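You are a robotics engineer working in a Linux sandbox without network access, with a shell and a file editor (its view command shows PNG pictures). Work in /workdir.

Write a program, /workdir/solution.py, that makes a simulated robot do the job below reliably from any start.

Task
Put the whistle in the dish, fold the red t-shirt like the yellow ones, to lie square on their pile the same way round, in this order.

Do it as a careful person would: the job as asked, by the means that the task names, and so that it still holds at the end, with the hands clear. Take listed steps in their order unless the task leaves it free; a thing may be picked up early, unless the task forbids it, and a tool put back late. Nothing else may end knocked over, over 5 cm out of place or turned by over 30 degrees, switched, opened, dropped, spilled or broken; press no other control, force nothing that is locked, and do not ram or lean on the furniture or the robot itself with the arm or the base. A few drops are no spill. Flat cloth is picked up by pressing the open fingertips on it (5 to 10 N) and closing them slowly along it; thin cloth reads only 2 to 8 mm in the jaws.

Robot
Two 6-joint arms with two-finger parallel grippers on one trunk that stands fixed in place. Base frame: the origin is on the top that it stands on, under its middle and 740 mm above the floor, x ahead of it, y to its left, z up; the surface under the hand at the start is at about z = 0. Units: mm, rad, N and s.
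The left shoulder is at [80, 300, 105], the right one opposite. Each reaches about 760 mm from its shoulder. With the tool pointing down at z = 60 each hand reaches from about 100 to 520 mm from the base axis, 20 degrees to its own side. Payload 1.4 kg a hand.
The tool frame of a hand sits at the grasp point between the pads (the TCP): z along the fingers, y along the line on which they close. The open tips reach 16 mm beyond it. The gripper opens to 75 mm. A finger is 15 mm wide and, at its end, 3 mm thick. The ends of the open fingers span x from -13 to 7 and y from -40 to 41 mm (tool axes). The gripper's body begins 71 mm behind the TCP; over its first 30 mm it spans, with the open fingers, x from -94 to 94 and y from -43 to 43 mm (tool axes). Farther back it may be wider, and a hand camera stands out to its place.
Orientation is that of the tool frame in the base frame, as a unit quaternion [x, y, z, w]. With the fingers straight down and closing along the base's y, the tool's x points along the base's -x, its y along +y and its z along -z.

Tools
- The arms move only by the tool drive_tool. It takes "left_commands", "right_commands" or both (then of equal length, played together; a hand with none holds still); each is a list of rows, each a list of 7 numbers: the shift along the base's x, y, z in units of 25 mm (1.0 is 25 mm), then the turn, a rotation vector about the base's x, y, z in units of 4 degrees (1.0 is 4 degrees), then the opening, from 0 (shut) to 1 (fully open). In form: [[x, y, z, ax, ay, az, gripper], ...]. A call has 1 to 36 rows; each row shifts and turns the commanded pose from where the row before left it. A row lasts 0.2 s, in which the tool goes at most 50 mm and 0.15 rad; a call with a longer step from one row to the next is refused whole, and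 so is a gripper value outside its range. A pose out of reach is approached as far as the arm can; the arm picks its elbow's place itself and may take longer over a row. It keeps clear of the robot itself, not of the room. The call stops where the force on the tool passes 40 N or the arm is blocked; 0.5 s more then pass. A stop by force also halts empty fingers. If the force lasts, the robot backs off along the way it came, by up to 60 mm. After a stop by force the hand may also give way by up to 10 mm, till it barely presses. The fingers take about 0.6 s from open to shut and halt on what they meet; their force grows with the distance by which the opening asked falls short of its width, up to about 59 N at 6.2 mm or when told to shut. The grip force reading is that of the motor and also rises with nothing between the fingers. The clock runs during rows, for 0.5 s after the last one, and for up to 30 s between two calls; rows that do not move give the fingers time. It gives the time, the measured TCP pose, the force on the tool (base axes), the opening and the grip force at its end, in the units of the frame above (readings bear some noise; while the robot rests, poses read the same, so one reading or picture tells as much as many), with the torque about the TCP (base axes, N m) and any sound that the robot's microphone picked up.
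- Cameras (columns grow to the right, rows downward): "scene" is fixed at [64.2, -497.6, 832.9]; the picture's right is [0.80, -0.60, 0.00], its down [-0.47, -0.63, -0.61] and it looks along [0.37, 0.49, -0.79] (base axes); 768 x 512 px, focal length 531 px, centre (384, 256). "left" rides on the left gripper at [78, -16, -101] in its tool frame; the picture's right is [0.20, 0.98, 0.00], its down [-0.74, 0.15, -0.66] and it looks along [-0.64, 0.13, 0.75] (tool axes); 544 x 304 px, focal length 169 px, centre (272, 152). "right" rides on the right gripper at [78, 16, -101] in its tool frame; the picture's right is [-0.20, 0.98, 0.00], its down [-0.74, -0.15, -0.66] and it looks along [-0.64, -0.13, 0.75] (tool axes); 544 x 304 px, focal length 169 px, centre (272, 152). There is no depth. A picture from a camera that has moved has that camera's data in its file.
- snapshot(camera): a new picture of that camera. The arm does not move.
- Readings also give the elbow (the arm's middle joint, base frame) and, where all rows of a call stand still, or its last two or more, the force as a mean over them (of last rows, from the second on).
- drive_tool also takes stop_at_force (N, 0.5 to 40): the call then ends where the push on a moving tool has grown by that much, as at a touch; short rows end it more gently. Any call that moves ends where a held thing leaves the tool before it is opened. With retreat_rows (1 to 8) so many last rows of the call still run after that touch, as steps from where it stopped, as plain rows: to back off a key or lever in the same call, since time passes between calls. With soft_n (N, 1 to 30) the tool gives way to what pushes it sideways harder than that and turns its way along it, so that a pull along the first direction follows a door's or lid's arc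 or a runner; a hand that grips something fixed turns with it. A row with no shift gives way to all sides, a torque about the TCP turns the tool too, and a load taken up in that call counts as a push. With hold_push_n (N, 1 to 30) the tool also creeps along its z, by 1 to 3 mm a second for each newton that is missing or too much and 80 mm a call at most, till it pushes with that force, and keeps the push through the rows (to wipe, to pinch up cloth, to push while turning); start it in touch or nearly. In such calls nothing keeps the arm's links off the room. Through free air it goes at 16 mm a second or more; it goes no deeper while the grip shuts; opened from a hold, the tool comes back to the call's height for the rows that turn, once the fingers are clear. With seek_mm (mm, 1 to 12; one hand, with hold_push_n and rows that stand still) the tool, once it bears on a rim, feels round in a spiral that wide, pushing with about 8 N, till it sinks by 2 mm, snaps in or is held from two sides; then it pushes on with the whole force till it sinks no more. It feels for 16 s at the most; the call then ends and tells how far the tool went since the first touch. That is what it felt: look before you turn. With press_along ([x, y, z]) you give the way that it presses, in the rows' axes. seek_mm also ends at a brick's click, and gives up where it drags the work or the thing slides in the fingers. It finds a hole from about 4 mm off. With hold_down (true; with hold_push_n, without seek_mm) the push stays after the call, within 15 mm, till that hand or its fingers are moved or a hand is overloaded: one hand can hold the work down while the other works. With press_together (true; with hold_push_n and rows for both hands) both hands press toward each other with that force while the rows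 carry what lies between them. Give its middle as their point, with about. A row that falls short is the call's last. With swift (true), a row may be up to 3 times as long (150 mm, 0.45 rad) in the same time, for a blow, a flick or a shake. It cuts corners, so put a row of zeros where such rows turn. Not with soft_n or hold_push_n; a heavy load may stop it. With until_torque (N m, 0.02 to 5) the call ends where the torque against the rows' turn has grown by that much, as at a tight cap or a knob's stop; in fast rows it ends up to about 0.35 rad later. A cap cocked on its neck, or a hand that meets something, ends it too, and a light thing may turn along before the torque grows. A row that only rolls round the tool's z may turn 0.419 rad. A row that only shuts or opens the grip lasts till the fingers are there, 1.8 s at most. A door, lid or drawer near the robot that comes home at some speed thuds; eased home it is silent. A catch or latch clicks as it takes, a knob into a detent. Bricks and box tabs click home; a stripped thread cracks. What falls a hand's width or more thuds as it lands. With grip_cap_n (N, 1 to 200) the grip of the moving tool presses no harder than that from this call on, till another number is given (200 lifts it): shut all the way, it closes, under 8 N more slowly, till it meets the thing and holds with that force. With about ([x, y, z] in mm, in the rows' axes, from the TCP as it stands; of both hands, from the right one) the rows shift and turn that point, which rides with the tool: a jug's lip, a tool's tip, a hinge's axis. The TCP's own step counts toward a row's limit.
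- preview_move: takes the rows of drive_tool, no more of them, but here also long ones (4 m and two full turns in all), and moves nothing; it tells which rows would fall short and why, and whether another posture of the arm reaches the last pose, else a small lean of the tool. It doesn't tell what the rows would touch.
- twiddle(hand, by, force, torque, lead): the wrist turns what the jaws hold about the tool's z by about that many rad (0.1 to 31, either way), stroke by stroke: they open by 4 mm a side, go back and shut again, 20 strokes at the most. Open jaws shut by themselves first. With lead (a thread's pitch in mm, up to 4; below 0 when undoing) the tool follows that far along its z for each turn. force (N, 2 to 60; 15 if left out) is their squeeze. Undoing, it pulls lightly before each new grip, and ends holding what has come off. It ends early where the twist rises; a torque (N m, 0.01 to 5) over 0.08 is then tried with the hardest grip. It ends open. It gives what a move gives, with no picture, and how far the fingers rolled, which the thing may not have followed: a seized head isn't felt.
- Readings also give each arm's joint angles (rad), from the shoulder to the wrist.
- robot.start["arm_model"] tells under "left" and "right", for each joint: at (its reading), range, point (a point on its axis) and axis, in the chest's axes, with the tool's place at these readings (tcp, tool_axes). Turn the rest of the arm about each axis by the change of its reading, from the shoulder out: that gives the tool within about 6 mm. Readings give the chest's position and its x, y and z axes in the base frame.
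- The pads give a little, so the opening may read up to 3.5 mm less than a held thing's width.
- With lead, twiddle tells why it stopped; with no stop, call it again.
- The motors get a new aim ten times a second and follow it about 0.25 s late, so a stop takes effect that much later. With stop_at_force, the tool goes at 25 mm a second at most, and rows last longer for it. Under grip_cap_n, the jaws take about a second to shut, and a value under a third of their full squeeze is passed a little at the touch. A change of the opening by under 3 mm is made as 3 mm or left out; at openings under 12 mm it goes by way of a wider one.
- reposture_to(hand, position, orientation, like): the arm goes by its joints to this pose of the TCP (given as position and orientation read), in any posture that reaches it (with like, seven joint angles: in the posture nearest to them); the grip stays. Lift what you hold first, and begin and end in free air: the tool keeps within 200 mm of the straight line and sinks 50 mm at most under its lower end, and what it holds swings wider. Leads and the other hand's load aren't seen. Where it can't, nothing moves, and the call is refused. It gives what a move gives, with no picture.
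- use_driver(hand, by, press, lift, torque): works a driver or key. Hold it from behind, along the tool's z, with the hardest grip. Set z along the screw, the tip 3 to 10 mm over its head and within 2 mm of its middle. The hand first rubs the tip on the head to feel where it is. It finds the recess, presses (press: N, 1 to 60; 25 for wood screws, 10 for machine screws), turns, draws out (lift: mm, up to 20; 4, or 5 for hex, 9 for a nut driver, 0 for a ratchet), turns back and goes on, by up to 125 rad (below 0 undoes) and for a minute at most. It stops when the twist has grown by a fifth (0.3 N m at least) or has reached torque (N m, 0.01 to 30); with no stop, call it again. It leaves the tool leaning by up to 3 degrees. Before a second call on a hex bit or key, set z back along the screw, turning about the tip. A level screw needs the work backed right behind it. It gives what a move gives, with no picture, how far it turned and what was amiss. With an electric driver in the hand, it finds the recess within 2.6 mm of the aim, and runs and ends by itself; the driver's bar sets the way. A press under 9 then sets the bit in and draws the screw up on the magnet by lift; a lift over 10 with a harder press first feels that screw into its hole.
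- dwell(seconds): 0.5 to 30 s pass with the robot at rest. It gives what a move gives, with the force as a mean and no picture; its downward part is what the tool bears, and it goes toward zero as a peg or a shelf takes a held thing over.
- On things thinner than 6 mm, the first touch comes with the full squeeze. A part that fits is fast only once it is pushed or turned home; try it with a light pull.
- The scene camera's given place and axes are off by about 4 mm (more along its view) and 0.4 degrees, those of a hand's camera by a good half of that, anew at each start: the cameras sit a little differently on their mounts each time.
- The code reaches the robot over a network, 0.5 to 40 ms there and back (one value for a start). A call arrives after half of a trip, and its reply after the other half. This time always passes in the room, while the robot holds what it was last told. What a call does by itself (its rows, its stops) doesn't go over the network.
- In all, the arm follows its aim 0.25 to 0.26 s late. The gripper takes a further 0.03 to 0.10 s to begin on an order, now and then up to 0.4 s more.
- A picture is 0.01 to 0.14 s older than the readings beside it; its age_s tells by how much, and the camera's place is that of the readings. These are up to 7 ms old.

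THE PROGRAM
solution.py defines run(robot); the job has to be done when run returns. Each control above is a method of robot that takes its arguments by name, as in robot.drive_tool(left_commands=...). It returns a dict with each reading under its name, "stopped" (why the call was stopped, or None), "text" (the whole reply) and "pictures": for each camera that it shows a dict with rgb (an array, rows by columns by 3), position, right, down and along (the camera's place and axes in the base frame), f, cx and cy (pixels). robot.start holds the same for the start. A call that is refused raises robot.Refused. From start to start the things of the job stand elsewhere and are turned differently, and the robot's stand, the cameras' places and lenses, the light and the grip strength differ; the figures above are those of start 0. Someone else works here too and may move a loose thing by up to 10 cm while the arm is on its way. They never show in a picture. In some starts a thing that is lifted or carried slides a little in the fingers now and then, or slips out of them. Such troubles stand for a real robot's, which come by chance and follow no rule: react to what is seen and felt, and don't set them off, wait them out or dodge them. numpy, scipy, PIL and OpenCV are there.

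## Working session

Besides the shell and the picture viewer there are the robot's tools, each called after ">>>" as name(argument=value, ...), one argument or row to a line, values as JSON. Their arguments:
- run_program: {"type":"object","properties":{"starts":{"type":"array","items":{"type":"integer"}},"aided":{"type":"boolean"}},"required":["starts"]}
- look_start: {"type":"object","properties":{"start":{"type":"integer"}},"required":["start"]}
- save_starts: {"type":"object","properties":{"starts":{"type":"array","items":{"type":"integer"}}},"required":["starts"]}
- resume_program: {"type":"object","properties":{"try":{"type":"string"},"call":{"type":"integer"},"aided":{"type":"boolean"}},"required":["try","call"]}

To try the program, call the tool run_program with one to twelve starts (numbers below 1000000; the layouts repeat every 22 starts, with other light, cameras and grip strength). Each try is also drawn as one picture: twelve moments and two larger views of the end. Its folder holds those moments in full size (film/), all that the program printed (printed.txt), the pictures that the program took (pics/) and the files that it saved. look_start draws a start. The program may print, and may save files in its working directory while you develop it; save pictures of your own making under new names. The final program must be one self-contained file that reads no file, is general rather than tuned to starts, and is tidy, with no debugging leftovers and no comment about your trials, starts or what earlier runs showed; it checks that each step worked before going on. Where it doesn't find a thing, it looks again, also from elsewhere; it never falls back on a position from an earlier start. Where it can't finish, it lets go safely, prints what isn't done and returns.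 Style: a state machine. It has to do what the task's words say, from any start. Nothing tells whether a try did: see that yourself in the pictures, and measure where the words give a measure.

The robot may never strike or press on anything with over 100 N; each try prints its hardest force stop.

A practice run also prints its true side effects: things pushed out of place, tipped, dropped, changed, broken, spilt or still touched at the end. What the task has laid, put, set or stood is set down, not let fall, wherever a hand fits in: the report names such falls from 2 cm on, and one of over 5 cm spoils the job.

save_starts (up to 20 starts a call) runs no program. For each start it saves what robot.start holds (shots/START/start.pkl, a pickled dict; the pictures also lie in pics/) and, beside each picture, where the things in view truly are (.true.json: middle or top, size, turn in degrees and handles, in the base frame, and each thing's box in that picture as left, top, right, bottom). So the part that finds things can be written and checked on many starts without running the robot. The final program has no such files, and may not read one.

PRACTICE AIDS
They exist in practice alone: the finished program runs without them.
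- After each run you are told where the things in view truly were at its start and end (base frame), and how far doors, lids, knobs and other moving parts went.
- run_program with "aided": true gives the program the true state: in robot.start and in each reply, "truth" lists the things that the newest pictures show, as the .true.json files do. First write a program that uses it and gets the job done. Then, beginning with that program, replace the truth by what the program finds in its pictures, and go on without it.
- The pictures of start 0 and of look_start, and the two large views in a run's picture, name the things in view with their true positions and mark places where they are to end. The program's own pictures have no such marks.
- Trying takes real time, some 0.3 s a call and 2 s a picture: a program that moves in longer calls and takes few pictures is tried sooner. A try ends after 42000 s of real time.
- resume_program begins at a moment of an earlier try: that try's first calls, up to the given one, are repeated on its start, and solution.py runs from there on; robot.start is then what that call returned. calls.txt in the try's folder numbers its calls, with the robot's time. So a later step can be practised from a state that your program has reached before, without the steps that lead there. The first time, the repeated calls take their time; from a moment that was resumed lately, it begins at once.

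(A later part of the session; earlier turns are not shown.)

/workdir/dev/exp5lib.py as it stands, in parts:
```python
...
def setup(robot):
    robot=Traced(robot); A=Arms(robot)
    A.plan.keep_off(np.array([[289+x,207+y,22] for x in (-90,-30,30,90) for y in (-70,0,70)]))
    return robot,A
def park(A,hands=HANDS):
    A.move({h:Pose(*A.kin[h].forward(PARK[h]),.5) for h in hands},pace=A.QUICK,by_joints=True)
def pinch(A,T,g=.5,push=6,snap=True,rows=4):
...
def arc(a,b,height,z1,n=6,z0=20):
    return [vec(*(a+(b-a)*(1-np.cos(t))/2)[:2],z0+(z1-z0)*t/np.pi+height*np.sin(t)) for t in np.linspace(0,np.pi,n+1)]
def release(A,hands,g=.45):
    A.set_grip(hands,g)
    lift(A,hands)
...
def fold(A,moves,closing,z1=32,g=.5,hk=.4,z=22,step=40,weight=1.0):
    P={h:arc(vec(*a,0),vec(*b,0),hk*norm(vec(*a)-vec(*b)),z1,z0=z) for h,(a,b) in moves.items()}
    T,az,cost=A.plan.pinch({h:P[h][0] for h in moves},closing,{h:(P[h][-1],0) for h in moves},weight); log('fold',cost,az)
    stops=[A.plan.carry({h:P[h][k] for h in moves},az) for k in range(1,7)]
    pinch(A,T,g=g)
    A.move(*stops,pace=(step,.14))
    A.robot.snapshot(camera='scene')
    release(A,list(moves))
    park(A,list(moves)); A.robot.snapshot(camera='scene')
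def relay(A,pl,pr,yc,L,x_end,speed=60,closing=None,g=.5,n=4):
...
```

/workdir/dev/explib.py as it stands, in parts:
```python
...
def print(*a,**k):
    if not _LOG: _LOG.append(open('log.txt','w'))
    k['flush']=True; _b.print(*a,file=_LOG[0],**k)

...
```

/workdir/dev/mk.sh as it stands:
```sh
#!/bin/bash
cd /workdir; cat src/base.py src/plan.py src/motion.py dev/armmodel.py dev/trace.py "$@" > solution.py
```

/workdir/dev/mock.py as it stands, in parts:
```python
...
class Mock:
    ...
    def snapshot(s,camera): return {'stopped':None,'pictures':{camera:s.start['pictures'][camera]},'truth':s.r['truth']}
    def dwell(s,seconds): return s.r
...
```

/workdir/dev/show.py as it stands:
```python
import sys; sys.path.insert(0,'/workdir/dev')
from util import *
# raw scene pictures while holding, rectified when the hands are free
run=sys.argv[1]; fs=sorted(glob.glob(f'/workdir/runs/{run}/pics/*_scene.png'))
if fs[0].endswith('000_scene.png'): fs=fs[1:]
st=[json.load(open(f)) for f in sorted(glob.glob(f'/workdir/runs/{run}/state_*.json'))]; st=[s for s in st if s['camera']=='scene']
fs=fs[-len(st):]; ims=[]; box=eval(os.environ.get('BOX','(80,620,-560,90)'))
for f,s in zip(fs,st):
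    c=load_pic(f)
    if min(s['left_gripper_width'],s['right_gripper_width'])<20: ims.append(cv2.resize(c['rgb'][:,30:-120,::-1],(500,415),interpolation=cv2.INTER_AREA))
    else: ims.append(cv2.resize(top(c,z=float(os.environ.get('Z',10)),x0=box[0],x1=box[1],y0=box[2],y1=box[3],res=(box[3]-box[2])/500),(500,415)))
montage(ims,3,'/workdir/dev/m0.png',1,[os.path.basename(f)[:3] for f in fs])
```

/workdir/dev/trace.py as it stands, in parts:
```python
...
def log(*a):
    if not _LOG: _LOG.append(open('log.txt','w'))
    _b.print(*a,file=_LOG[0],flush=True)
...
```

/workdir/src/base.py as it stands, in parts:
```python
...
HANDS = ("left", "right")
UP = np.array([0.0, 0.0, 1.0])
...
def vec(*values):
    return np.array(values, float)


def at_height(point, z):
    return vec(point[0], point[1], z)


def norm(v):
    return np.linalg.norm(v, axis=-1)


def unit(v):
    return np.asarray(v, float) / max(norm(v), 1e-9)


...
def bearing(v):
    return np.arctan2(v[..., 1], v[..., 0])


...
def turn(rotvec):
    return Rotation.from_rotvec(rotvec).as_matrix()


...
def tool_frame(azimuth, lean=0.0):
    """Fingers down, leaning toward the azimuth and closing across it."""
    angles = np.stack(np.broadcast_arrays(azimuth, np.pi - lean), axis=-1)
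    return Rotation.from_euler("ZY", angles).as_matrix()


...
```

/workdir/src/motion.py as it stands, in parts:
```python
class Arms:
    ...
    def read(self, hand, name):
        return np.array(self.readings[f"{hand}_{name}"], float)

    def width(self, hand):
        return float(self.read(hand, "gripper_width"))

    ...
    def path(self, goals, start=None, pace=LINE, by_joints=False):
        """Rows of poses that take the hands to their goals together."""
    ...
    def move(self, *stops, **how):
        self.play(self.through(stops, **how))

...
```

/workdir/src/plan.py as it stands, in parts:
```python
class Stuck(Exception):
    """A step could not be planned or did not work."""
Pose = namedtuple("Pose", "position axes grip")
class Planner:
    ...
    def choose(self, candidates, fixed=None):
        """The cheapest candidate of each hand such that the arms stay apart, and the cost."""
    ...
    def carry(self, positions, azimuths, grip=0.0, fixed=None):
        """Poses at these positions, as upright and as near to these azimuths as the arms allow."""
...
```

View /workdir/dev/m0.png

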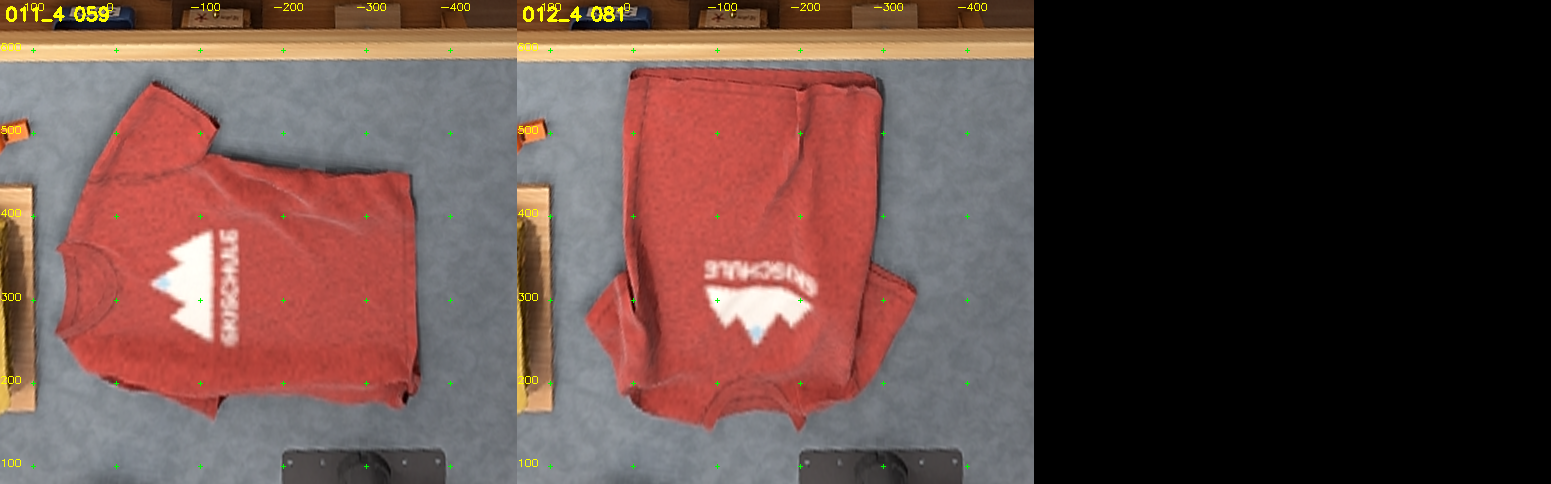

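```bash
cd /workdir; cat > dev/exp5.py <<'E'
def run(robot):
    robot,A=setup(robot)
    relay(A,(405,22),(405,-335),-160,335,180,n=3)
    robot.dwell(seconds=.5)
E
dev/mk.sh dev/exp5lib.py dev/exp5.py
```

```text
(no output)
```

>>> resume_program(
  try="011_start4",
  call=50,
  aided=true,
)

```text
start 4: the program ran to its end; ended at 87 s after 18 calls; force stops 0; side effects: none; picture: runs/015_start4/film.png
truly, at the start (base frame, mm): whistle middle [488.0, 130.0, 11.0], turned 105.0 degrees; dish top [506.0, 265.0, 4.0], turned -18.0 degrees; red t-shirt middle [401.0, -391.0, 28.0], its own corners (two of the hem, then the upper outer ends) [[405.0, -331.0, 36.0], [426.0, -384.0, 1.0], [391.0, -445.0, 1.0], [363.0, -290.0, 15.0]], the middle of its top edge [341.0, -391.0, 2.0], 20% lying open; dish middle [506.0, 265.0, 9.0], turned -18.0 degrees; folded yellow t-shirt middle [289.0, 207.0, 39.0], turned 91.0 degrees; folded yellow t-shirt middle [285.0, 209.0, 18.0], turned 90.0 degrees; laundry board middle [288.0, 208.0, 4.0], turned 91.0 degrees
truly, at the end (base frame, mm): whistle middle [488.0, 130.0, 11.0], turned 105.0 degrees; dish top [506.0, 265.0, 4.0], turned -18.0 degrees; red t-shirt middle [306.0, -132.0, 6.0], its own corners (two of the hem, then the upper outer ends) [[431.0, -332.0, 2.0], [206.0, -355.0, 4.0], [294.0, -37.0, 29.0], [510.0, -43.0, 2.0]], the middle of its top edge [277.0, 61.0, 2.0], 79% lying open
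```

```bash
cd /workdir; cat runs/015_start4/log.txt | cut -c1-200; tail -1 runs/015_start4/calls.txt; BOX="(100,600,-460,140)" python3 dev/show.py 015_start4; python3 -c "
import cv2; im=cv2.imread('dev/m0.png'); cv2.imwrite('dev/m0.png',im[:,:1000])"
```

```text
relay 0.3234888130031378 {'left': np.float64(4.71238898038469), 'right': np.float64(4.71238898038469)}
[1] w2 t64.5 | l [398, 29, 95] F[-4, 3, -2] w38.0 g0 | r [403, -336, 89] F[1, -1, 1] w37.9 g0 
[2] snap 1 left 
[3] snap 2 right 
[4] w10 t66.0 | l [410, 19, 25] F[0, 0, 1] w38.0 g0 | r [409, -337, 22] F[0, 0, 2] w37.9 g0 
[5] w123 t73.4 | l [409, 19, 19] F[1, -2, 7] w3.0 g58 | r [409, -336, 21] F[0, -1, 8] w2.3 g28 
[6] snap 3 left 
[7] snap 4 right 
[8] w155 t75.5 | l [401, 12, 382] F[-1, 1, -3] w3.0 g58 | r [401, -332, 400] F[0, 0, -2] w2.3 g28 
[9] w162 t76.3 | l [398, 22, 386] F[2, -3, 3] w3.0 g58 | r [399, -342, 399] F[-1, 1, -2] w2.3 g28 
[10] w171 t77.0 | l [398, 32, 385] F[1, -2, 2] w3.0 g58 | r [398, -352, 398] F[1, 2, 1] w2.3 g28 
[11] w178 t77.7 | l [397, 40, 387] F[2, -3, 3] w3.0 g58 | r [396, -358, 398] F[0, 2, 0] w2.3 g28 
[12] snap 5 scene {'own_corners': [[437.0, -328.0, 131.0], [403.0, -369.0, 359.0], [433.0, -44.0, 270.0], [373.0, -49.0, 42.0]], 'neck': [425.0, 48.0, 279.0], 'lies_open': 0.19, 'top_z': 401.0}
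[13] w232 t81.5 | l [183, 31, 35] F[1, -4, 0] w3.0 g58 | r [181, -359, 33] F[2, 3, 2] w2.3 g28 
[14] w244 t82.4 | l [181, 43, 35] F[0, -2, 0] w34.0 g0 | r [182, -364, 32] F[1, 0, 0] w33.4 g0 
[15] w250 t83.6 | l [179, 49, 107] F[0, 0, -1] w34.0 g0 | r [192, -370, 105] F[-1, 0, -2] w33.4 g0 
[16] w253 t86.1 | l [197, 513, 448] F[0, 0, -1] w38.0 g0 | r [198, -519, 447] F[0, 1, -3] w37.3 g0 
[17] snap 6 scene {'own_corners': [[431.0, -332.0, 2.0], [206.0, -355.0, 4.0], [294.0, -37.0, 29.0], [510.0, -43.0, 2.0]], 'neck': [277.0, 61.0, 2.0], 'lies_open': 0.79, 'top_z': 29.0}
[18] w254 t87.1 | l [197, 513, 448] F[1, 0, -2] w38.0 g0 | r [199, -519, 447] F[0, 0, -1] w37.3 g0 
68 87.1 s dwell
```

View /workdir/dev/m0.png

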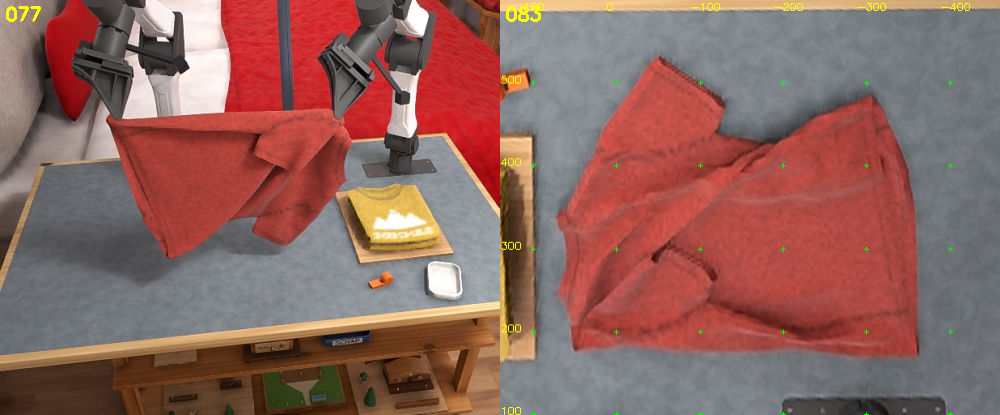

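```bash
cd /workdir; cat >> dev/exp5lib.py <<'E'
def fold2(A,moves,closing,z1=32,g=.5,hk=.35,z=22,step=40,weight=.6,lift_z=40):
    """moves: hand -> (pick, stretched, goal)"""
    P={h:arc(vec(*m,0),vec(*b,0),hk*norm(vec(*m)-vec(*b)),z1,z0=lift_z) for h,(a,m,b) in moves.items()}
    T,az,cost=A.plan.pinch({h:vec(*moves[h][0],z) for h in moves},closing,{h:(P[h][-1],0) for h in moves},weight); log('fold',cost,az)
    stops=[A.plan.carry({h:P[h][k] for h in moves},az) for k in range(7)]
    pinch(A,T,g=g,snap=False)
    A.move(stops[0],pace=(20,.14))
    A.robot.snapshot(camera='scene')
    A.move(*stops[1:],pace=(step,.14))
    A.robot.snapshot(camera='scene')
    release(A,list(moves))
    park(A,list(moves)); A.robot.snapshot(camera='scene')
E
cat > dev/exp5.py <<'E'
def run(robot):
    robot,A=setup(robot)
    fold2(A,{'left':((505,-55),(530,-45),(222,-45)),'right':((458,-298),(472,-355),(275,-355))},0.)
    robot.dwell(seconds=.5)
E
dev/mk.sh dev/exp5lib.py dev/exp5.py
```

```text
(no output)
```

>>> resume_program(
  try="015_start4",
  call=68,
  aided=true,
)

```text
start 4: the program ran to its end; ended at 104 s after 12 calls; force stops 0; side effects: none; picture: runs/016_start4/film.png
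truly, at the start (base frame, mm): whistle middle [488.0, 130.0, 11.0], turned 105.0 degrees; dish top [506.0, 265.0, 4.0], turned -18.0 degrees; red t-shirt middle [401.0, -391.0, 28.0], its own corners (two of the hem, then the upper outer ends) [[405.0, -331.0, 36.0], [426.0, -384.0, 1.0], [391.0, -445.0, 1.0], [363.0, -290.0, 15.0]], the middle of its top edge [341.0, -391.0, 2.0], 20% lying open; dish middle [506.0, 265.0, 9.0], turned -18.0 degrees; folded yellow t-shirt middle [289.0, 207.0, 39.0], turned 91.0 degrees; folded yellow t-shirt middle [285.0, 209.0, 18.0], turned 90.0 degrees; laundry board middle [288.0, 208.0, 4.0], turned 91.0 degrees
truly, at the end (base frame, mm): whistle middle [488.0, 130.0, 11.0], turned 105.0 degrees; dish top [506.0, 265.0, 4.0], turned -18.0 degrees; red t-shirt middle [318.0, -170.0, 7.0], its own corners (two of the hem, then the upper outer ends) [[304.0, -391.0, 5.0], [224.0, -377.0, 4.0], [329.0, -70.0, 26.0], [527.0, -124.0, 3.0]], the middle of its top edge [320.0, 28.0, 2.0], 67% lying open
```

```bash
cd /workdir; cat runs/016_start4/log.txt | cut -c1-200; tail -1 runs/016_start4/calls.txt; BOX="(100,600,-460,140)" python3 dev/show.py 016_start4
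```

```text
fold 1.0763562482922209 {'left': np.float64(-1.3089969389957472), 'right': np.float64(-1.5707963267948966)}
[1] w3 t90.4 | l [496, -32, 88] F[-3, 2, -1] w38.0 g0 | r [456, -297, 83] F[1, 0, 1] w37.3 g0 
[2] w10 t91.9 | l [509, -50, 28] F[1, -1, 1] w38.0 g0 | r [460, -298, 25] F[0, 0, 2] w37.3 g0 
[3] w49 t94.0 | l [513, -58, 26] F[-3, 2, 3] w0.0 g0 | r [458, -297, 19] F[0, -1, 4] w2.8 g31 
[4] w71 t95.3 | l [526, -45, 42] F[-4, 4, 0] w0.0 g0 | r [471, -351, 46] F[-3, 2, 0] w2.8 g31 
[5] snap 1 scene {'own_corners': [[449.0, -381.0, 22.0], [223.0, -376.0, 4.0], [332.0, -68.0, 26.0], [540.0, -63.0, 2.0]], 'neck': [309.0, 32.0, 2.0], 'lies_open': 0.79, 'top_z': 48.0}
[6] w121 t98.3 | l [226, -46, 29] F[1, -1, 1] w0.0 g0 | r [281, -359, 30] F[2, 0, 2] w2.8 g30 
[7] snap 2 scene {'own_corners': [[298.0, -391.0, 5.0], [223.0, -376.0, 4.0], [333.0, -68.0, 24.0], [527.0, -124.0, 4.0]], 'neck': [320.0, 29.0, 2.0], 'lies_open': 0.66, 'top_z': 35.0}
[8] w139 t99.2 | l [227, -46, 29] F[0, -1, 1] w34.0 g0 | r [280, -359, 29] F[1, 0, 1] w33.7 g0 
[9] w155 t100.4 | l [223, -42, 97] F[1, -3, 0] w34.0 g0 | r [276, -356, 99] F[0, 0, -1] w33.7 g0 
[10] w157 t102.7 | l [194, 514, 449] F[0, 0, 1] w37.0 g0 | r [199, -521, 450] F[1, 0, -3] w37.7 g0 
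[11] snap 3 scene {'own_corners': [[304.0, -391.0, 5.0], [224.0, -377.0, 4.0], [329.0, -70.0, 26.0], [527.0, -124.0, 3.0]], 'neck': [320.0, 28.0, 2.0], 'lies_open': 0.67, 'top_z': 34.0}
[12] w159 t103.8 | l [193, 514, 449] F[0, -1, 0] w37.0 g0 | r [200, -521, 450] F[1, 0, -1] w37.7 g0 
80 103.8 s dwell
```

View /workdir/dev/m0.png

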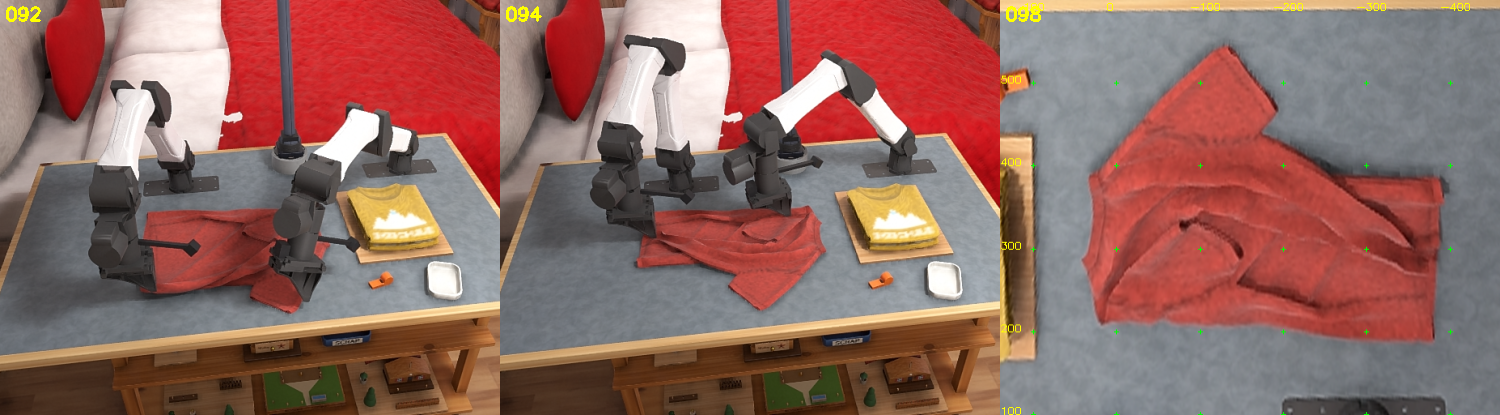

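```bash
cd /workdir; cat >> dev/exp5lib.py <<'E'
def stretch(A,moves,closing,g=.45,z=22,zl=50,weight=1.,n=4,push=7):
    T,az,cost=A.plan.pinch({h:vec(*moves[h][0],z) for h in moves},closing,None,weight); log('stretch',cost,az)
    pinch(A,T,g=g,snap=False,push=push)
    if min(A.width(h) for h in moves)<1: log('EMPTY'); return False
    G={h:vec(*moves[h][1],zl) for h in moves}; d=unit(G['left']-G['right'])
    A.move(A.plan.carry({h:at_height(T[h].position,zl) for h in moves},az),A.plan.carry(G,az),pace=(25,.14))
    for k in range(n):
        f=(A.read('right','force')-A.read('left','force'))@d/2
        if f>3: break
        G={h:G[h]+8*s*d for h,s in (('left',1),('right',-1))}
        A.move(A.plan.carry(G,az))
    A.robot.snapshot(camera='scene')
    A.move(A.plan.carry({h:at_height(G[h]-4*s*d,26) for h,s in (('left',1),('right',-1))},az),pace=(15,.14))
    release(A,list(moves),.35); park(A); A.robot.snapshot(camera='scene')
    return True
E
cat > dev/exp5.py <<'E'
def run(robot):
    robot,A=setup(robot)
    stretch(A,{'left':((278,22),(262,35)),'right':((288,-310),(262,-375))},0.,n=6)
    robot.dwell(seconds=.5)
E
dev/mk.sh dev/exp5lib.py dev/exp5.py; cat > dev/res.sh <<'E'
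#!/bin/bash
# last run: log and pictures
cd /workdir; r=$(ls runs | tail -1); cut -c1-${W:-170} runs/$r/log.txt; tail -1 runs/$r/calls.txt; python3 dev/show.py $r; echo $r; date
E
chmod +x dev/res.sh; sed -i 's/^montage(ims,3,/montage(ims,min(3,len(ims)),/' dev/show.py
```

```text
(no output)
```

>>> resume_program(
  try="012_start4",
  call=67,
  aided=true,
)

```text
start 4: the program ran to its end; ended at 111 s after 15 calls; force stops 0; side effects: none; picture: runs/017_start4/film.png
truly, at the start (base frame, mm): whistle middle [488.0, 130.0, 11.0], turned 105.0 degrees; dish top [506.0, 265.0, 4.0], turned -18.0 degrees; red t-shirt middle [401.0, -391.0, 28.0], its own corners (two of the hem, then the upper outer ends) [[405.0, -331.0, 36.0], [426.0, -384.0, 1.0], [391.0, -445.0, 1.0], [363.0, -290.0, 15.0]], the middle of its top edge [341.0, -391.0, 2.0], 20% lying open; dish middle [506.0, 265.0, 9.0], turned -18.0 degrees; folded yellow t-shirt middle [289.0, 207.0, 39.0], turned 91.0 degrees; folded yellow t-shirt middle [285.0, 209.0, 18.0], turned 90.0 degrees; laundry board middle [288.0, 208.0, 4.0], turned 91.0 degrees
truly, at the end (base frame, mm): whistle middle [488.0, 130.0, 11.0], turned 105.0 degrees; dish top [506.0, 265.0, 4.0], turned -18.0 degrees; red t-shirt middle [323.0, -176.0, 7.0], its own corners (two of the hem, then the upper outer ends) [[530.0, -297.0, 11.0], [513.0, -35.0, 4.0], [253.0, 38.0, 1.0], [258.0, -425.0, 10.0]], the middle of its top edge [165.0, -194.0, 2.0], 78% lying open
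```

```bash
cd /workdir; BOX="(90,610,-490,140)" dev/res.sh
```

```text
stretch 0.2191980111666148 {'left': np.float64(-1.5707963267948966), 'right': np.float64(-1.5707963267948966)}
[1] w2 t95.1 | l [268, 24, 84] F[0, 1, 0] w34.2 g0 | r [292, -312, 88] F[0, -1, 1] w34.2 g0 
[2] w28 t97.2 | l [280, 22, 23] F[0, 0, 1] w34.2 g0 | r [289, -307, 20] F[0, -2, 8] w33.4 g0 
[3] w93 t100.2 | l [279, 24, 19] F[-2, -2, 8] w2.2 g58 | r [290, -306, 20] F[-1, 0, 8] w3.1 g46 
[4] w126 t101.7 | l [265, 35, 49] F[2, -1, -1] w2.2 g58 | r [257, -372, 56] F[-1, 2, -1] w3.1 g46 
[5] w137 t102.4 | l [262, 41, 50] F[0, -1, 0] w2.2 g58 | r [260, -383, 50] F[0, 1, -2] w3.1 g46 
[6] w150 t103.2 | l [260, 49, 50] F[1, -4, 0] w2.2 g59 | r [260, -389, 50] F[-1, 1, 0] w3.1 g46 
[7] w165 t103.9 | l [264, 57, 50] F[2, -3, 0] w2.2 g58 | r [261, -396, 50] F[-1, 3, -1] w3.1 g47 
[8] w178 t104.6 | l [265, 61, 51] F[2, -4, 0] w2.2 g58 | r [260, -401, 49] F[0, 3, -1] w3.1 g47 
[9] snap 1 scene {'own_corners': [[526.0, -291.0, 12.0], [516.0, -37.0, 4.0], [267.0, 51.0, 2.0], [255.0, -425.0, 38.0]], 'neck': [178.0, -180.0, 13.0], 'lies_open': 0.77
[10] w195 t105.6 | l [264, 61, 35] F[-1, -3, 2] w2.2 g59 | r [265, -405, 31] F[0, 2, 1] w3.1 g47 
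[11] w210 t106.6 | l [259, 72, 31] F[1, 0, 0] w26.2 g0 | r [268, -413, 29] F[1, 0, 0] w26.2 g0 
[12] w220 t107.8 | l [256, 77, 97] F[-1, 0, -1] w26.2 g0 | r [270, -413, 100] F[0, 0, 0] w26.2 g0 
[13] w222 t110.3 | l [200, 508, 450] F[1, 0, -2] w37.1 g0 | r [194, -517, 445] F[1, 0, -1] w37.1 g0 
[14] snap 2 scene {'own_corners': [[530.0, -297.0, 11.0], [513.0, -35.0, 4.0], [253.0, 38.0, 1.0], [258.0, -425.0, 10.0]], 'neck': [165.0, -194.0, 2.0], 'lies_open': 0.78
[15] w223 t111.3 | l [199, 508, 450] F[0, 0, -1] w37.1 g0 | r [195, -517, 445] F[0, 2, -1] w37.1 g0 
82 111.3 s dwell
017_start4
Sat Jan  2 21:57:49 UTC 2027
```

View /workdir/dev/m0.png

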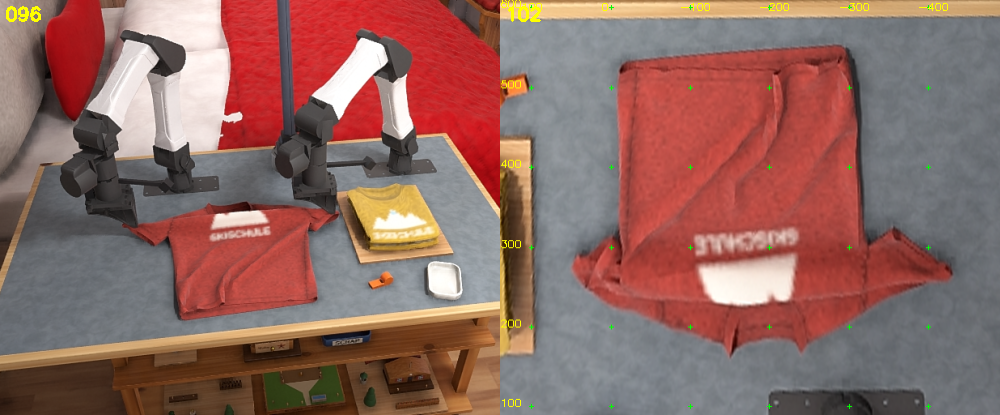

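```bash
cd /workdir; sed -i 's/^    pinch(A,T,g=g)\n    A.move(\*stops,pace=(step/XX/' dev/exp5lib.py; python3 - <<'E'
s=open('/workdir/dev/exp5lib.py').read()
s=s.replace("""    pinch(A,T,g=g)
    A.move(*stops,pace=(step,.14))
    A.robot.snapshot(camera='scene')
    release(A,list(moves))""","""    pinch(A,T,g=g,snap=False,push=7)
    A.move(*stops,pace=(step,.14))
    release(A,list(moves),.35)""")
open('/workdir/dev/exp5lib.py','w').write(s)
E
cat > dev/exp5.py <<'E'
def run(robot):
    robot,A=setup(robot)
    fold(A,{'left':((270,20),(270,-130))},0.,g=.45)
    fold(A,{'right':((280,-310),(280,-160))},0.,g=.45)
    robot.dwell(seconds=.5)
E
dev/mk.sh dev/exp5lib.py dev/exp5.py
```

```text
(no output)
```

>>> resume_program(
  try="012_start4",
  call=67,
  aided=true,
)

```text
start 4: the program ran to its end; ended at 121 s after 17 calls; force stops 0; side effects: none; picture: runs/018_start4/film.png
truly, at the start (base frame, mm): whistle middle [488.0, 130.0, 11.0], turned 105.0 degrees; dish top [506.0, 265.0, 4.0], turned -18.0 degrees; red t-shirt middle [401.0, -391.0, 28.0], its own corners (two of the hem, then the upper outer ends) [[405.0, -331.0, 36.0], [426.0, -384.0, 1.0], [391.0, -445.0, 1.0], [363.0, -290.0, 15.0]], the middle of its top edge [341.0, -391.0, 2.0], 20% lying open; dish middle [506.0, 265.0, 9.0], turned -18.0 degrees; folded yellow t-shirt middle [289.0, 207.0, 39.0], turned 91.0 degrees; folded yellow t-shirt middle [285.0, 209.0, 18.0], turned 90.0 degrees; laundry board middle [288.0, 208.0, 4.0], turned 91.0 degrees
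truly, at the end (base frame, mm): whistle middle [488.0, 130.0, 11.0], turned 105.0 degrees; dish top [506.0, 265.0, 4.0], turned -18.0 degrees; red t-shirt middle [341.0, -148.0, 13.0], its own corners (two of the hem, then the upper outer ends) [[547.0, -270.0, 19.0], [547.0, -63.0, 8.0], [305.0, -117.0, 10.0], [283.0, -192.0, 47.0]], the middle of its top edge [148.0, -143.0, 2.0], 49% lying open
```

```bash
cd /workdir; BOX="(90,610,-490,140)" dev/res.sh
```

```text
fold 0.06435011087932843 {'left': np.float64(-1.5707963267948966)}
[1] w2 t95.2 | l [259, 22, 83] F[0, 1, 0] w34.2 g0 
[2] w14 t96.7 | l [273, 20, 24] F[0, -1, 2] w34.2 g0 
[3] w61 t99.7 | l [272, 22, 20] F[0, 0, 7] w2.4 g58 
[4] w86 t101.4 | l [271, -127, 34] F[-2, 5, -1] w2.3 g58 
[5] w97 t102.3 | l [271, -128, 37] F[-3, 5, -1] w26.3 g0 
[6] w113 t103.4 | l [273, -126, 110] F[-1, 1, -1] w26.3 g0 
[7] w117 t106.2 | l [205, 515, 442] F[0, 0, 0] w37.3 g0 
[8] snap 1 scene {'own_corners': [[551.0, -295.0, 5.0], [546.0, -62.0, 8.0], [305.0, -118.0, 10.0], [288.0, -337.0, 1.0]], 'neck': [147.0, -138.0, 2.0], 'lies_open': 0.67
fold 0.16162196062164735 {'right': np.float64(1.5707963267948966)}
[9] w120 t108.8 | r [284, -306, 82] F[2, 0, 0] w34.2 g0 
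[10] w126 t110.3 | r [278, -310, 22] F[0, 1, 1] w34.2 g0 
[11] w173 t113.2 | r [279, -312, 15] F[-1, 0, 7] w3.0 g58 
[12] w198 t115.1 | r [281, -156, 45] F[0, 1, 2] w3.0 g57 
[13] w207 t116.1 | r [281, -156, 44] F[0, 1, 0] w26.0 g0 
[14] w216 t117.2 | r [277, -161, 107] F[0, 0, -1] w26.0 g0 
[15] w222 t119.7 | r [194, -513, 454] F[1, 0, 2] w37.0 g0 
[16] snap 2 scene {'own_corners': [[547.0, -270.0, 19.0], [547.0, -63.0, 8.0], [305.0, -117.0, 10.0], [283.0, -192.0, 47.0]], 'neck': [148.0, -143.0, 2.0], 'lies_open': 0
[17] w223 t120.8 | l [205, 515, 442] F[1, 0, 2] w37.3 g0 | r [196, -512, 454] F[0, 0, -1] w37.0 g0 
84 120.8 s dwell
018_start4
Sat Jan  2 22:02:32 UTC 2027
```

View /workdir/dev/m0.png

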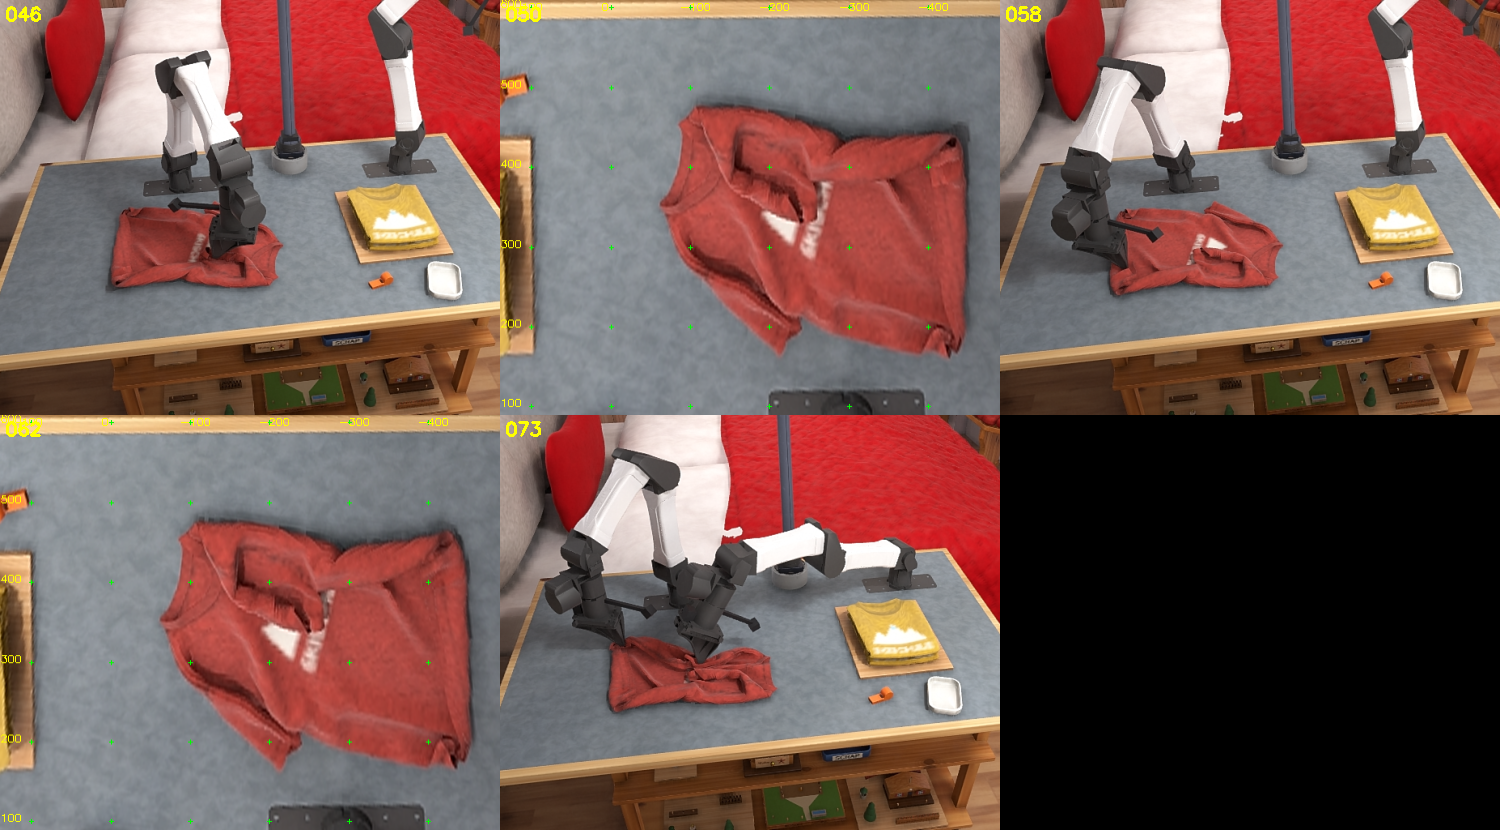

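```bash
cd /workdir; cat dev/exp4.py | tail -22 | cut -c1-220; BOX="(90,610,-490,140)" python3 dev/show.py 008_start4; grep -c . runs/008_start4/log.txt; tail -1 runs/008_start4/calls.txt
```

```text
        both(pose('left',*L),pose('right',*R),'low'); b.snap('left','right')
    both(*up,'up')
    for h,pts in (('right',[(450,-150,0),(170,-450,0),(200,-100,0),(450,-60,25)]),('left',[(480,-50,30),(180,-60,0),(330,-80,10)])):
        for x,y,lean in pts:
            p,R=pose(h,x,y,130,lean+8,0)
            b.go([({h:(p,R,.5)},FAST)],'over',swift=True)
            p,R=pose(h,x,y,70,lean,0)
            b.go([({h:(p,R,.5)},FAST)],'above',swift=True); b.snap(h)
            b.go([({h:(p-UP*48,R,.5)},{})],'down')
            b.setgrip({h:.5},'press',n=3,hold_push_n=6); b.snap(h,'scene')
            b.setgrip({h:.5},'press',n=3,hold_push_n=6)
            p,R=pose(h,x,y,130,lean+8,0)
            b.go([({h:(p,R,.5)},FAST)],'over',swift=True)
        both(*up,'up')
    # self-collision previews near the right base
    for x,y in [(150,-430),(130,-400),(130,-450),(170,-380),(200,-300),(130,-200)]:
        for lean,roll in [(0,0),(20,0),(0,90),(0,-90),(-15,0)]:
            p,R=pose('right',x,y,20,lean,roll)
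            p0,R0=b.cmd['right']; p1,R1=pose('right',x+40,y,140,max(lean,10),roll)
            rows=[[*((p1-p0)/25),*(np.degrees(turn_between(R0,R1))/4),.5],[*((p-p1)/25),*(np.degrees(turn_between(R1,R))/4),.5]]
            r=robot.preview_move(right_commands=[list(map(float,x)) for x in rows])
            print('preview',x,y,lean,roll,r['text'].replace('\n',' / ')[:300])
38
64 85.7 s drive_tool
```

View /workdir/dev/m0.png

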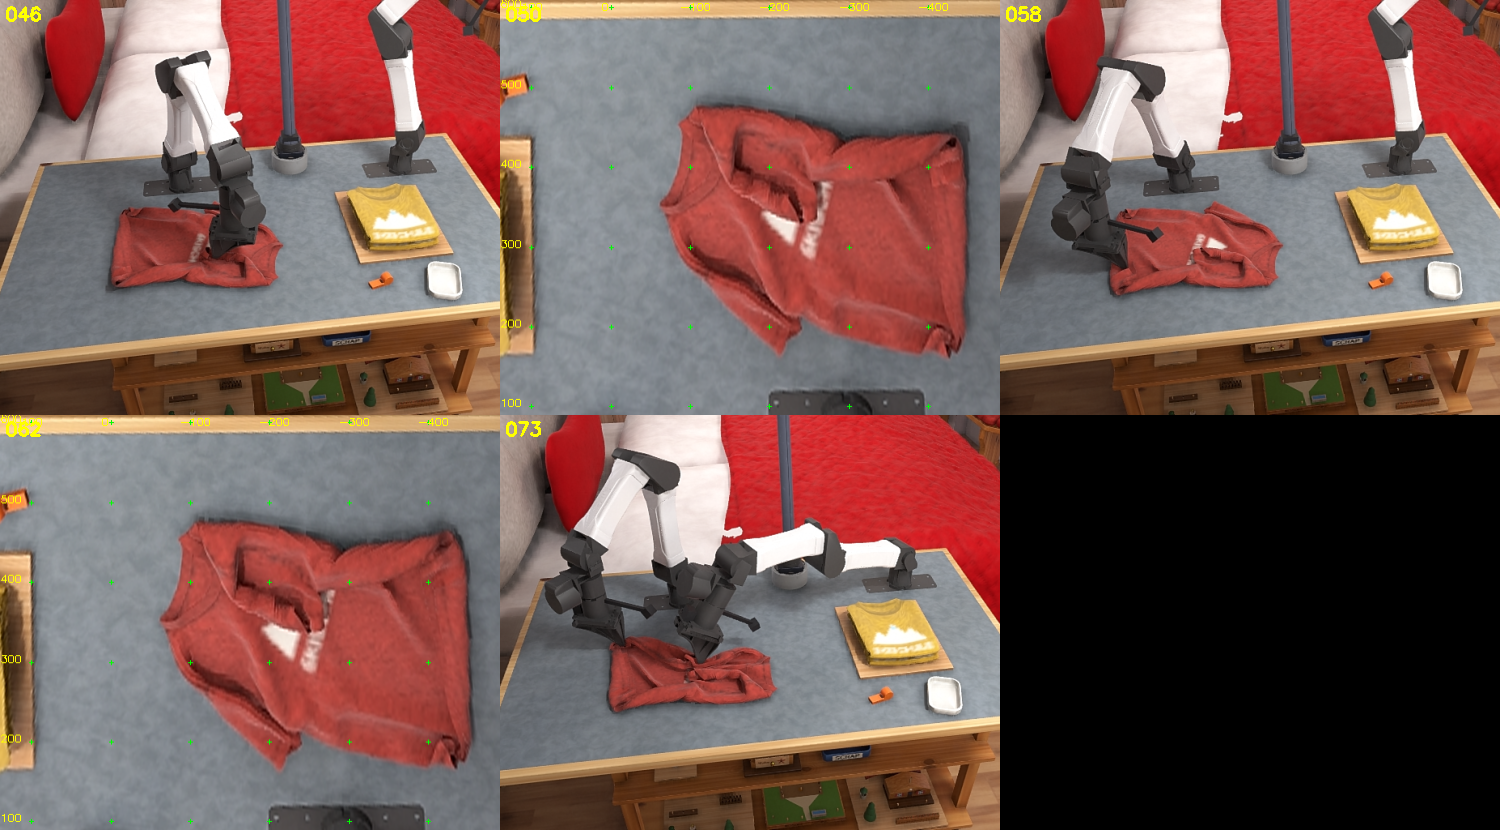

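```bash
cd /workdir; cat >> dev/exp5lib.py <<'E'
def page(A,moves,z1=28,g=.45,hk=.3,z=22,tip=.6,step=35,weight=1.5,push=7,closing=None,shot=True,n=6):
    """fold with the jaws closing along the move, the hand tipping over as it goes"""
    P={h:arc(vec(*a,0),vec(*b,0),hk*norm(vec(*a)-vec(*b)),z1,n=n,z0=z) for h,(a,b) in moves.items()}
    d=unit(sum(P[h][-1]-P[h][0] for h in moves)*vec(1,1,0))
    T,az,cost=A.plan.pinch({h:P[h][0] for h in moves},bearing(d) if closing is None else closing,{h:(P[h][-1],0) for h in moves},weight); log('page',cost,az)
    stops=[]
    for k in range(1,n+1):
        C={h:(P[h][k],turn(A.plan.TILTS)@turn(np.cross(UP,d)*tip*min(1,k/(n-2)))@tool_frame(az[h]),norm(A.plan.TILTS)) for h in moves}
        picks,_=A.plan.choose(C); stops.append({h:Pose(P[h][k],C[h][1][i],0.) for h,i in picks.items()})
    pinch(A,T,g=g,snap=False,push=push)
    if min(A.width(h) for h in moves)<1: log('EMPTY'); raise Stuck('empty')
    A.move(*stops,pace=(step,.14))
    release(A,list(moves),.3)
    park(A,list(moves))
    if shot: A.robot.snapshot(camera='scene')
E
cat > dev/exp5.py <<'E'
def run(robot):
    robot,A=setup(robot)
    page(A,{'left':((278,22),(278,-100))})
    page(A,{'right':((290,-312),(290,-190))})
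    robot.dwell(seconds=.5)
E
dev/mk.sh dev/exp5lib.py dev/exp5.py; python3 dev/mock.py 4 | tail -5 | cut -c1-200
```

```text
[14] w0 t20.1 | r [290, -173, 98] F[0, 0, 0] w22.5 g0  
[15] w0 t22.0 | r [197, -514, 443] F[0, 0, 0] w37.5 g0  
[16] snap 2 scene {'own_corners': [[405.0, -331.0, 36.0], [426.0, -384.0, 1.0], [391.0, -445.0, 1.0], [363.0, -290.0, 15.0]], 'neck': [341.0, -391.0, 2.0], 'lies_open': 0.2, 'top_z': 85.0}
[17] w0 t22.0 | l [197, 514, 443] F[0, 0, -1] w37.5 g0 | r [197, -514, 443] F[0, 0, 0] w37.5 g0  
```

>>> resume_program(
  try="012_start4",
  call=67,
  aided=true,
)

```text
start 4: the program ran to its end; ended at 119 s after 17 calls; force stops 0; side effects: none; picture: runs/019_start4/film.png
truly, at the start (base frame, mm): whistle middle [488.0, 130.0, 11.0], turned 105.0 degrees; dish top [506.0, 265.0, 4.0], turned -18.0 degrees; red t-shirt middle [401.0, -391.0, 28.0], its own corners (two of the hem, then the upper outer ends) [[405.0, -331.0, 36.0], [426.0, -384.0, 1.0], [391.0, -445.0, 1.0], [363.0, -290.0, 15.0]], the middle of its top edge [341.0, -391.0, 2.0], 20% lying open; dish middle [506.0, 265.0, 9.0], turned -18.0 degrees; folded yellow t-shirt middle [289.0, 207.0, 39.0], turned 91.0 degrees; folded yellow t-shirt middle [285.0, 209.0, 18.0], turned 90.0 degrees; laundry board middle [288.0, 208.0, 4.0], turned 91.0 degrees
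truly, at the end (base frame, mm): whistle middle [488.0, 130.0, 11.0], turned 105.0 degrees; dish top [506.0, 265.0, 4.0], turned -18.0 degrees; red t-shirt middle [339.0, -142.0, 8.0], its own corners (two of the hem, then the upper outer ends) [[551.0, -295.0, 5.0], [558.0, -21.0, 4.0], [286.0, -35.0, 30.0], [302.0, -227.0, 28.0]], the middle of its top edge [146.0, -140.0, 2.0], 77% lying open
```

```bash
cd /workdir; BOX="(90,610,-490,140)" dev/res.sh | grep -v "w3[0-9]\.. g0\|w2[0-9]\.. g0"
```

```text
page 0.09057809841980076 {'left': np.float64(0.0)}
[3] w26 t99.0 | l [279, 22, 20] F[0, 1, 6] w2.2 g38 
[4] w39 t100.9 | l [276, -92, 32] F[-2, 5, -1] w2.0 g38 
[8] snap 1 scene {'own_corners': [[551.0, -295.0, 4.0], [558.0, -21.0, 4.0], [286.0, -35.0, 30.0], [288.0, -337.0, 1.0]], 'neck': [146.0, -140.0, 2.0], 'lies_open': 0.83,
page 0.005212664904564602 {'right': np.float64(0.0)}
[11] w80 t111.6 | r [285, -311, 18] F[1, 1, 8] w2.2 g44 
[12] w96 t114.1 | r [289, -193, 36] F[0, -2, -1] w2.0 g45 
[16] snap 2 scene {'own_corners': [[551.0, -295.0, 5.0], [558.0, -21.0, 4.0], [286.0, -35.0, 30.0], [302.0, -227.0, 28.0]], 'neck': [146.0, -140.0, 2.0], 'lies_open': 0.7
84 119.1 s dwell
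019_start4
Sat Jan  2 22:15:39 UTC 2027
```

View /workdir/dev/m0.png

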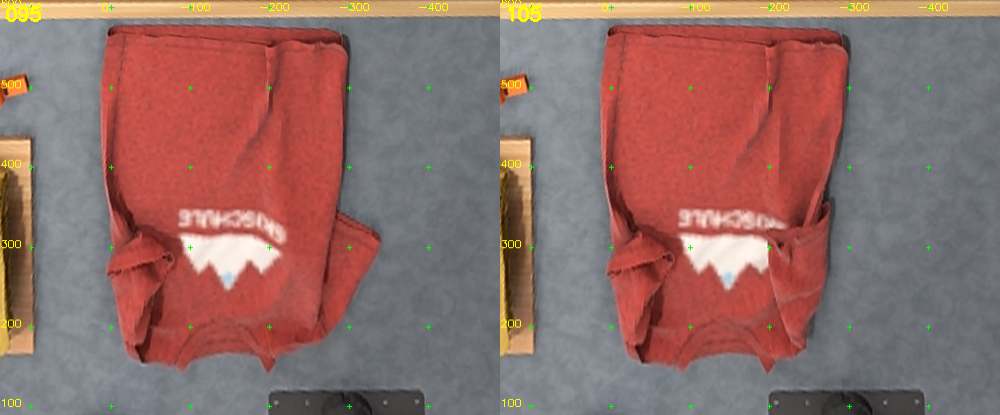

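```bash
cd /workdir; cat >> dev/exp5lib.py <<'E'
def tipped(A,pos,az,rot):
    C={h:(pos[h],turn(A.plan.TILTS)@turn(rot)@tool_frame(az[h]),norm(A.plan.TILTS)) for h in pos}
    picks,_=A.plan.choose(C); return {h:Pose(pos[h],C[h][1][i],0.) for h,i in picks.items()}
def tuck(A,pl,pr,sign,F=175,g=.45,tip=.5,back=.9,step=45,wide=4):
    P={'left':vec(*pl,22),'right':vec(*pr,22)}; e=unit(P['left']-P['right']); out=sign*np.cross(e,UP)
    T,az,cost=A.plan.pinch(P,bearing(out),None,1.5); log('tuck',cost,az)
    W={'left':wide*e,'right':-wide*e}
    def at(s,tp): return tipped(A,{h:P[h]+W[h]+s*F*(UP-back*out)+4*UP for h in P},az,-np.cross(UP,out)*tp*-1)
    up=[at(.15,0),at(.5,0),at(1,0)]; down=[at(.5,tip/2),at(0,tip)]
    pinch(A,T,g=g,snap=False,push=7)
    if min(A.width(h) for h in P)<1: log('EMPTY'); raise Stuck('empty')
    A.move(*up,pace=(step,.14)); A.robot.snapshot(camera='scene')
    A.move(*down,pace=(step,.14))
    release(A,HANDS,.3); park(A); A.robot.snapshot(camera='scene')
E
python3 - <<'E'
import sys; sys.path.insert(0,'/workdir/src')
exec(open('/workdir/src/base.py').read())
out=vec(1,0,0); R=turn(np.cross(UP,out)*.5)@tool_frame(np.array(1.57)); print('fingers point',R[:,2])
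E
cat > dev/exp5.py <<'E'
def run(robot):
    robot,A=setup(robot)
    tuck(A,(403,20),(403,-330),1)
    tuck(A,(220,20),(220,-330),-1,F=150)
    robot.dwell(seconds=.5)
E
dev/mk.sh dev/exp5lib.py dev/exp5.py; python3 dev/mock.py 4 | grep -i "mock\|tuck\|Error" | cut -c1-200
```

```text
fingers point [-4.79425539e-01  1.22464641e-16 -8.77582562e-01]
tuck 0.32423985686899803 {'left': np.float64(-1.5707963267948966), 'right': np.float64(-1.5707963267948966)}
tuck 0.19045944910457244 {'left': np.float64(-1.5707963267948966), 'right': np.float64(-1.5707963267948966)}
```

>>> resume_program(
  try="011_start4",
  call=50,
  aided=true,
)

```text
start 4: the program ran to its end; ended at 94 s after 21 calls; force stops 0; side effects: none; picture: runs/020_start4/film.png
truly, at the start (base frame, mm): whistle middle [488.0, 130.0, 11.0], turned 105.0 degrees; dish top [506.0, 265.0, 4.0], turned -18.0 degrees; red t-shirt middle [401.0, -391.0, 28.0], its own corners (two of the hem, then the upper outer ends) [[405.0, -331.0, 36.0], [426.0, -384.0, 1.0], [391.0, -445.0, 1.0], [363.0, -290.0, 15.0]], the middle of its top edge [341.0, -391.0, 2.0], 20% lying open; dish middle [506.0, 265.0, 9.0], turned -18.0 degrees; folded yellow t-shirt middle [289.0, 207.0, 39.0], turned 91.0 degrees; folded yellow t-shirt middle [285.0, 209.0, 18.0], turned 90.0 degrees; laundry board middle [288.0, 208.0, 4.0], turned 91.0 degrees
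truly, at the end (base frame, mm): whistle middle [488.0, 130.0, 11.0], turned 105.0 degrees; dish top [506.0, 265.0, 4.0], turned -18.0 degrees; red t-shirt middle [304.0, -143.0, 9.0], its own corners (two of the hem, then the upper outer ends) [[257.0, -362.0, 4.0], [359.0, -358.0, 2.0], [336.0, -39.0, 1.0], [248.0, -110.0, 12.0]], the middle of its top edge [291.0, 54.0, 2.0], 56% lying open
```

```bash
cd /workdir; BOX="(90,610,-490,140)" dev/res.sh | grep -v "w3[0-9]\.. g0\|w2[0-9]\.. g0"
```

```text
tuck 0.32423985686899803 {'left': np.float64(-1.5707963267948966), 'right': np.float64(-1.5707963267948966)}
[3] w33 t69.0 | l [408, 18, 19] F[0, 0, 8] w2.9 g53 | r [408, -331, 20] F[0, -1, 7] w2.2 g50 
[4] w44 t70.7 | l [249, 23, 198] F[1, -2, 1] w2.9 g52 | r [243, -330, 201] F[1, 0, 0] w2.0 g50 
[5] snap 1 scene {'own_corners': [[175.0, -356.0, 12.0], [245.0, -355.0, 158.0], [271.0, -17.0, 60.0], [198.0, -119.0, 14.0]], 'neck': [242.0, 55.0, 82.0], 'lies_open': 0
[6] w57 t72.5 | l [402, 26, 28] F[-3, 2, 0] w2.9 g53 | r [400, -339, 28] F[-3, 1, 0] w2.0 g50 
[10] snap 2 scene {'own_corners': [[178.0, -354.0, 12.0], [364.0, -358.0, 2.0], [337.0, -38.0, 1.0], [199.0, -118.0, 13.0]], 'neck': [325.0, 57.0, 2.0], 'lies_open': 0.66
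tuck 0.19045944910457244 {'left': np.float64(-1.5707963267948966), 'right': np.float64(-1.5707963267948966)}
[13] w99 t84.3 | l [228, 20, 19] F[0, -2, 8] w4.0 g41 | r [221, -330, 21] F[0, 0, 9] w3.4 g51 
[14] w112 t86.0 | l [350, 26, 178] F[-2, 2, -3] w3.8 g42 | r [348, -335, 184] F[-1, 0, -1] w3.2 g50 
[15] snap 3 scene {'own_corners': [[337.0, -369.0, 133.0], [359.0, -358.0, 2.0], [336.0, -39.0, 1.0], [331.0, -105.0, 137.0]], 'neck': [357.0, 55.0, 81.0], 'lies_open': 0
[16] w127 t87.8 | l [221, 22, 24] F[0, -2, 1] w3.8 g41 | r [225, -334, 30] F[1, 0, 1] w3.1 g49 
[20] snap 4 scene {'own_corners': [[257.0, -362.0, 4.0], [359.0, -358.0, 2.0], [336.0, -39.0, 1.0], [248.0, -110.0, 12.0]], 'neck': [291.0, 54.0, 2.0], 'lies_open': 0.56,
71 93.5 s dwell
020_start4
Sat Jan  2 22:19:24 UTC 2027
```

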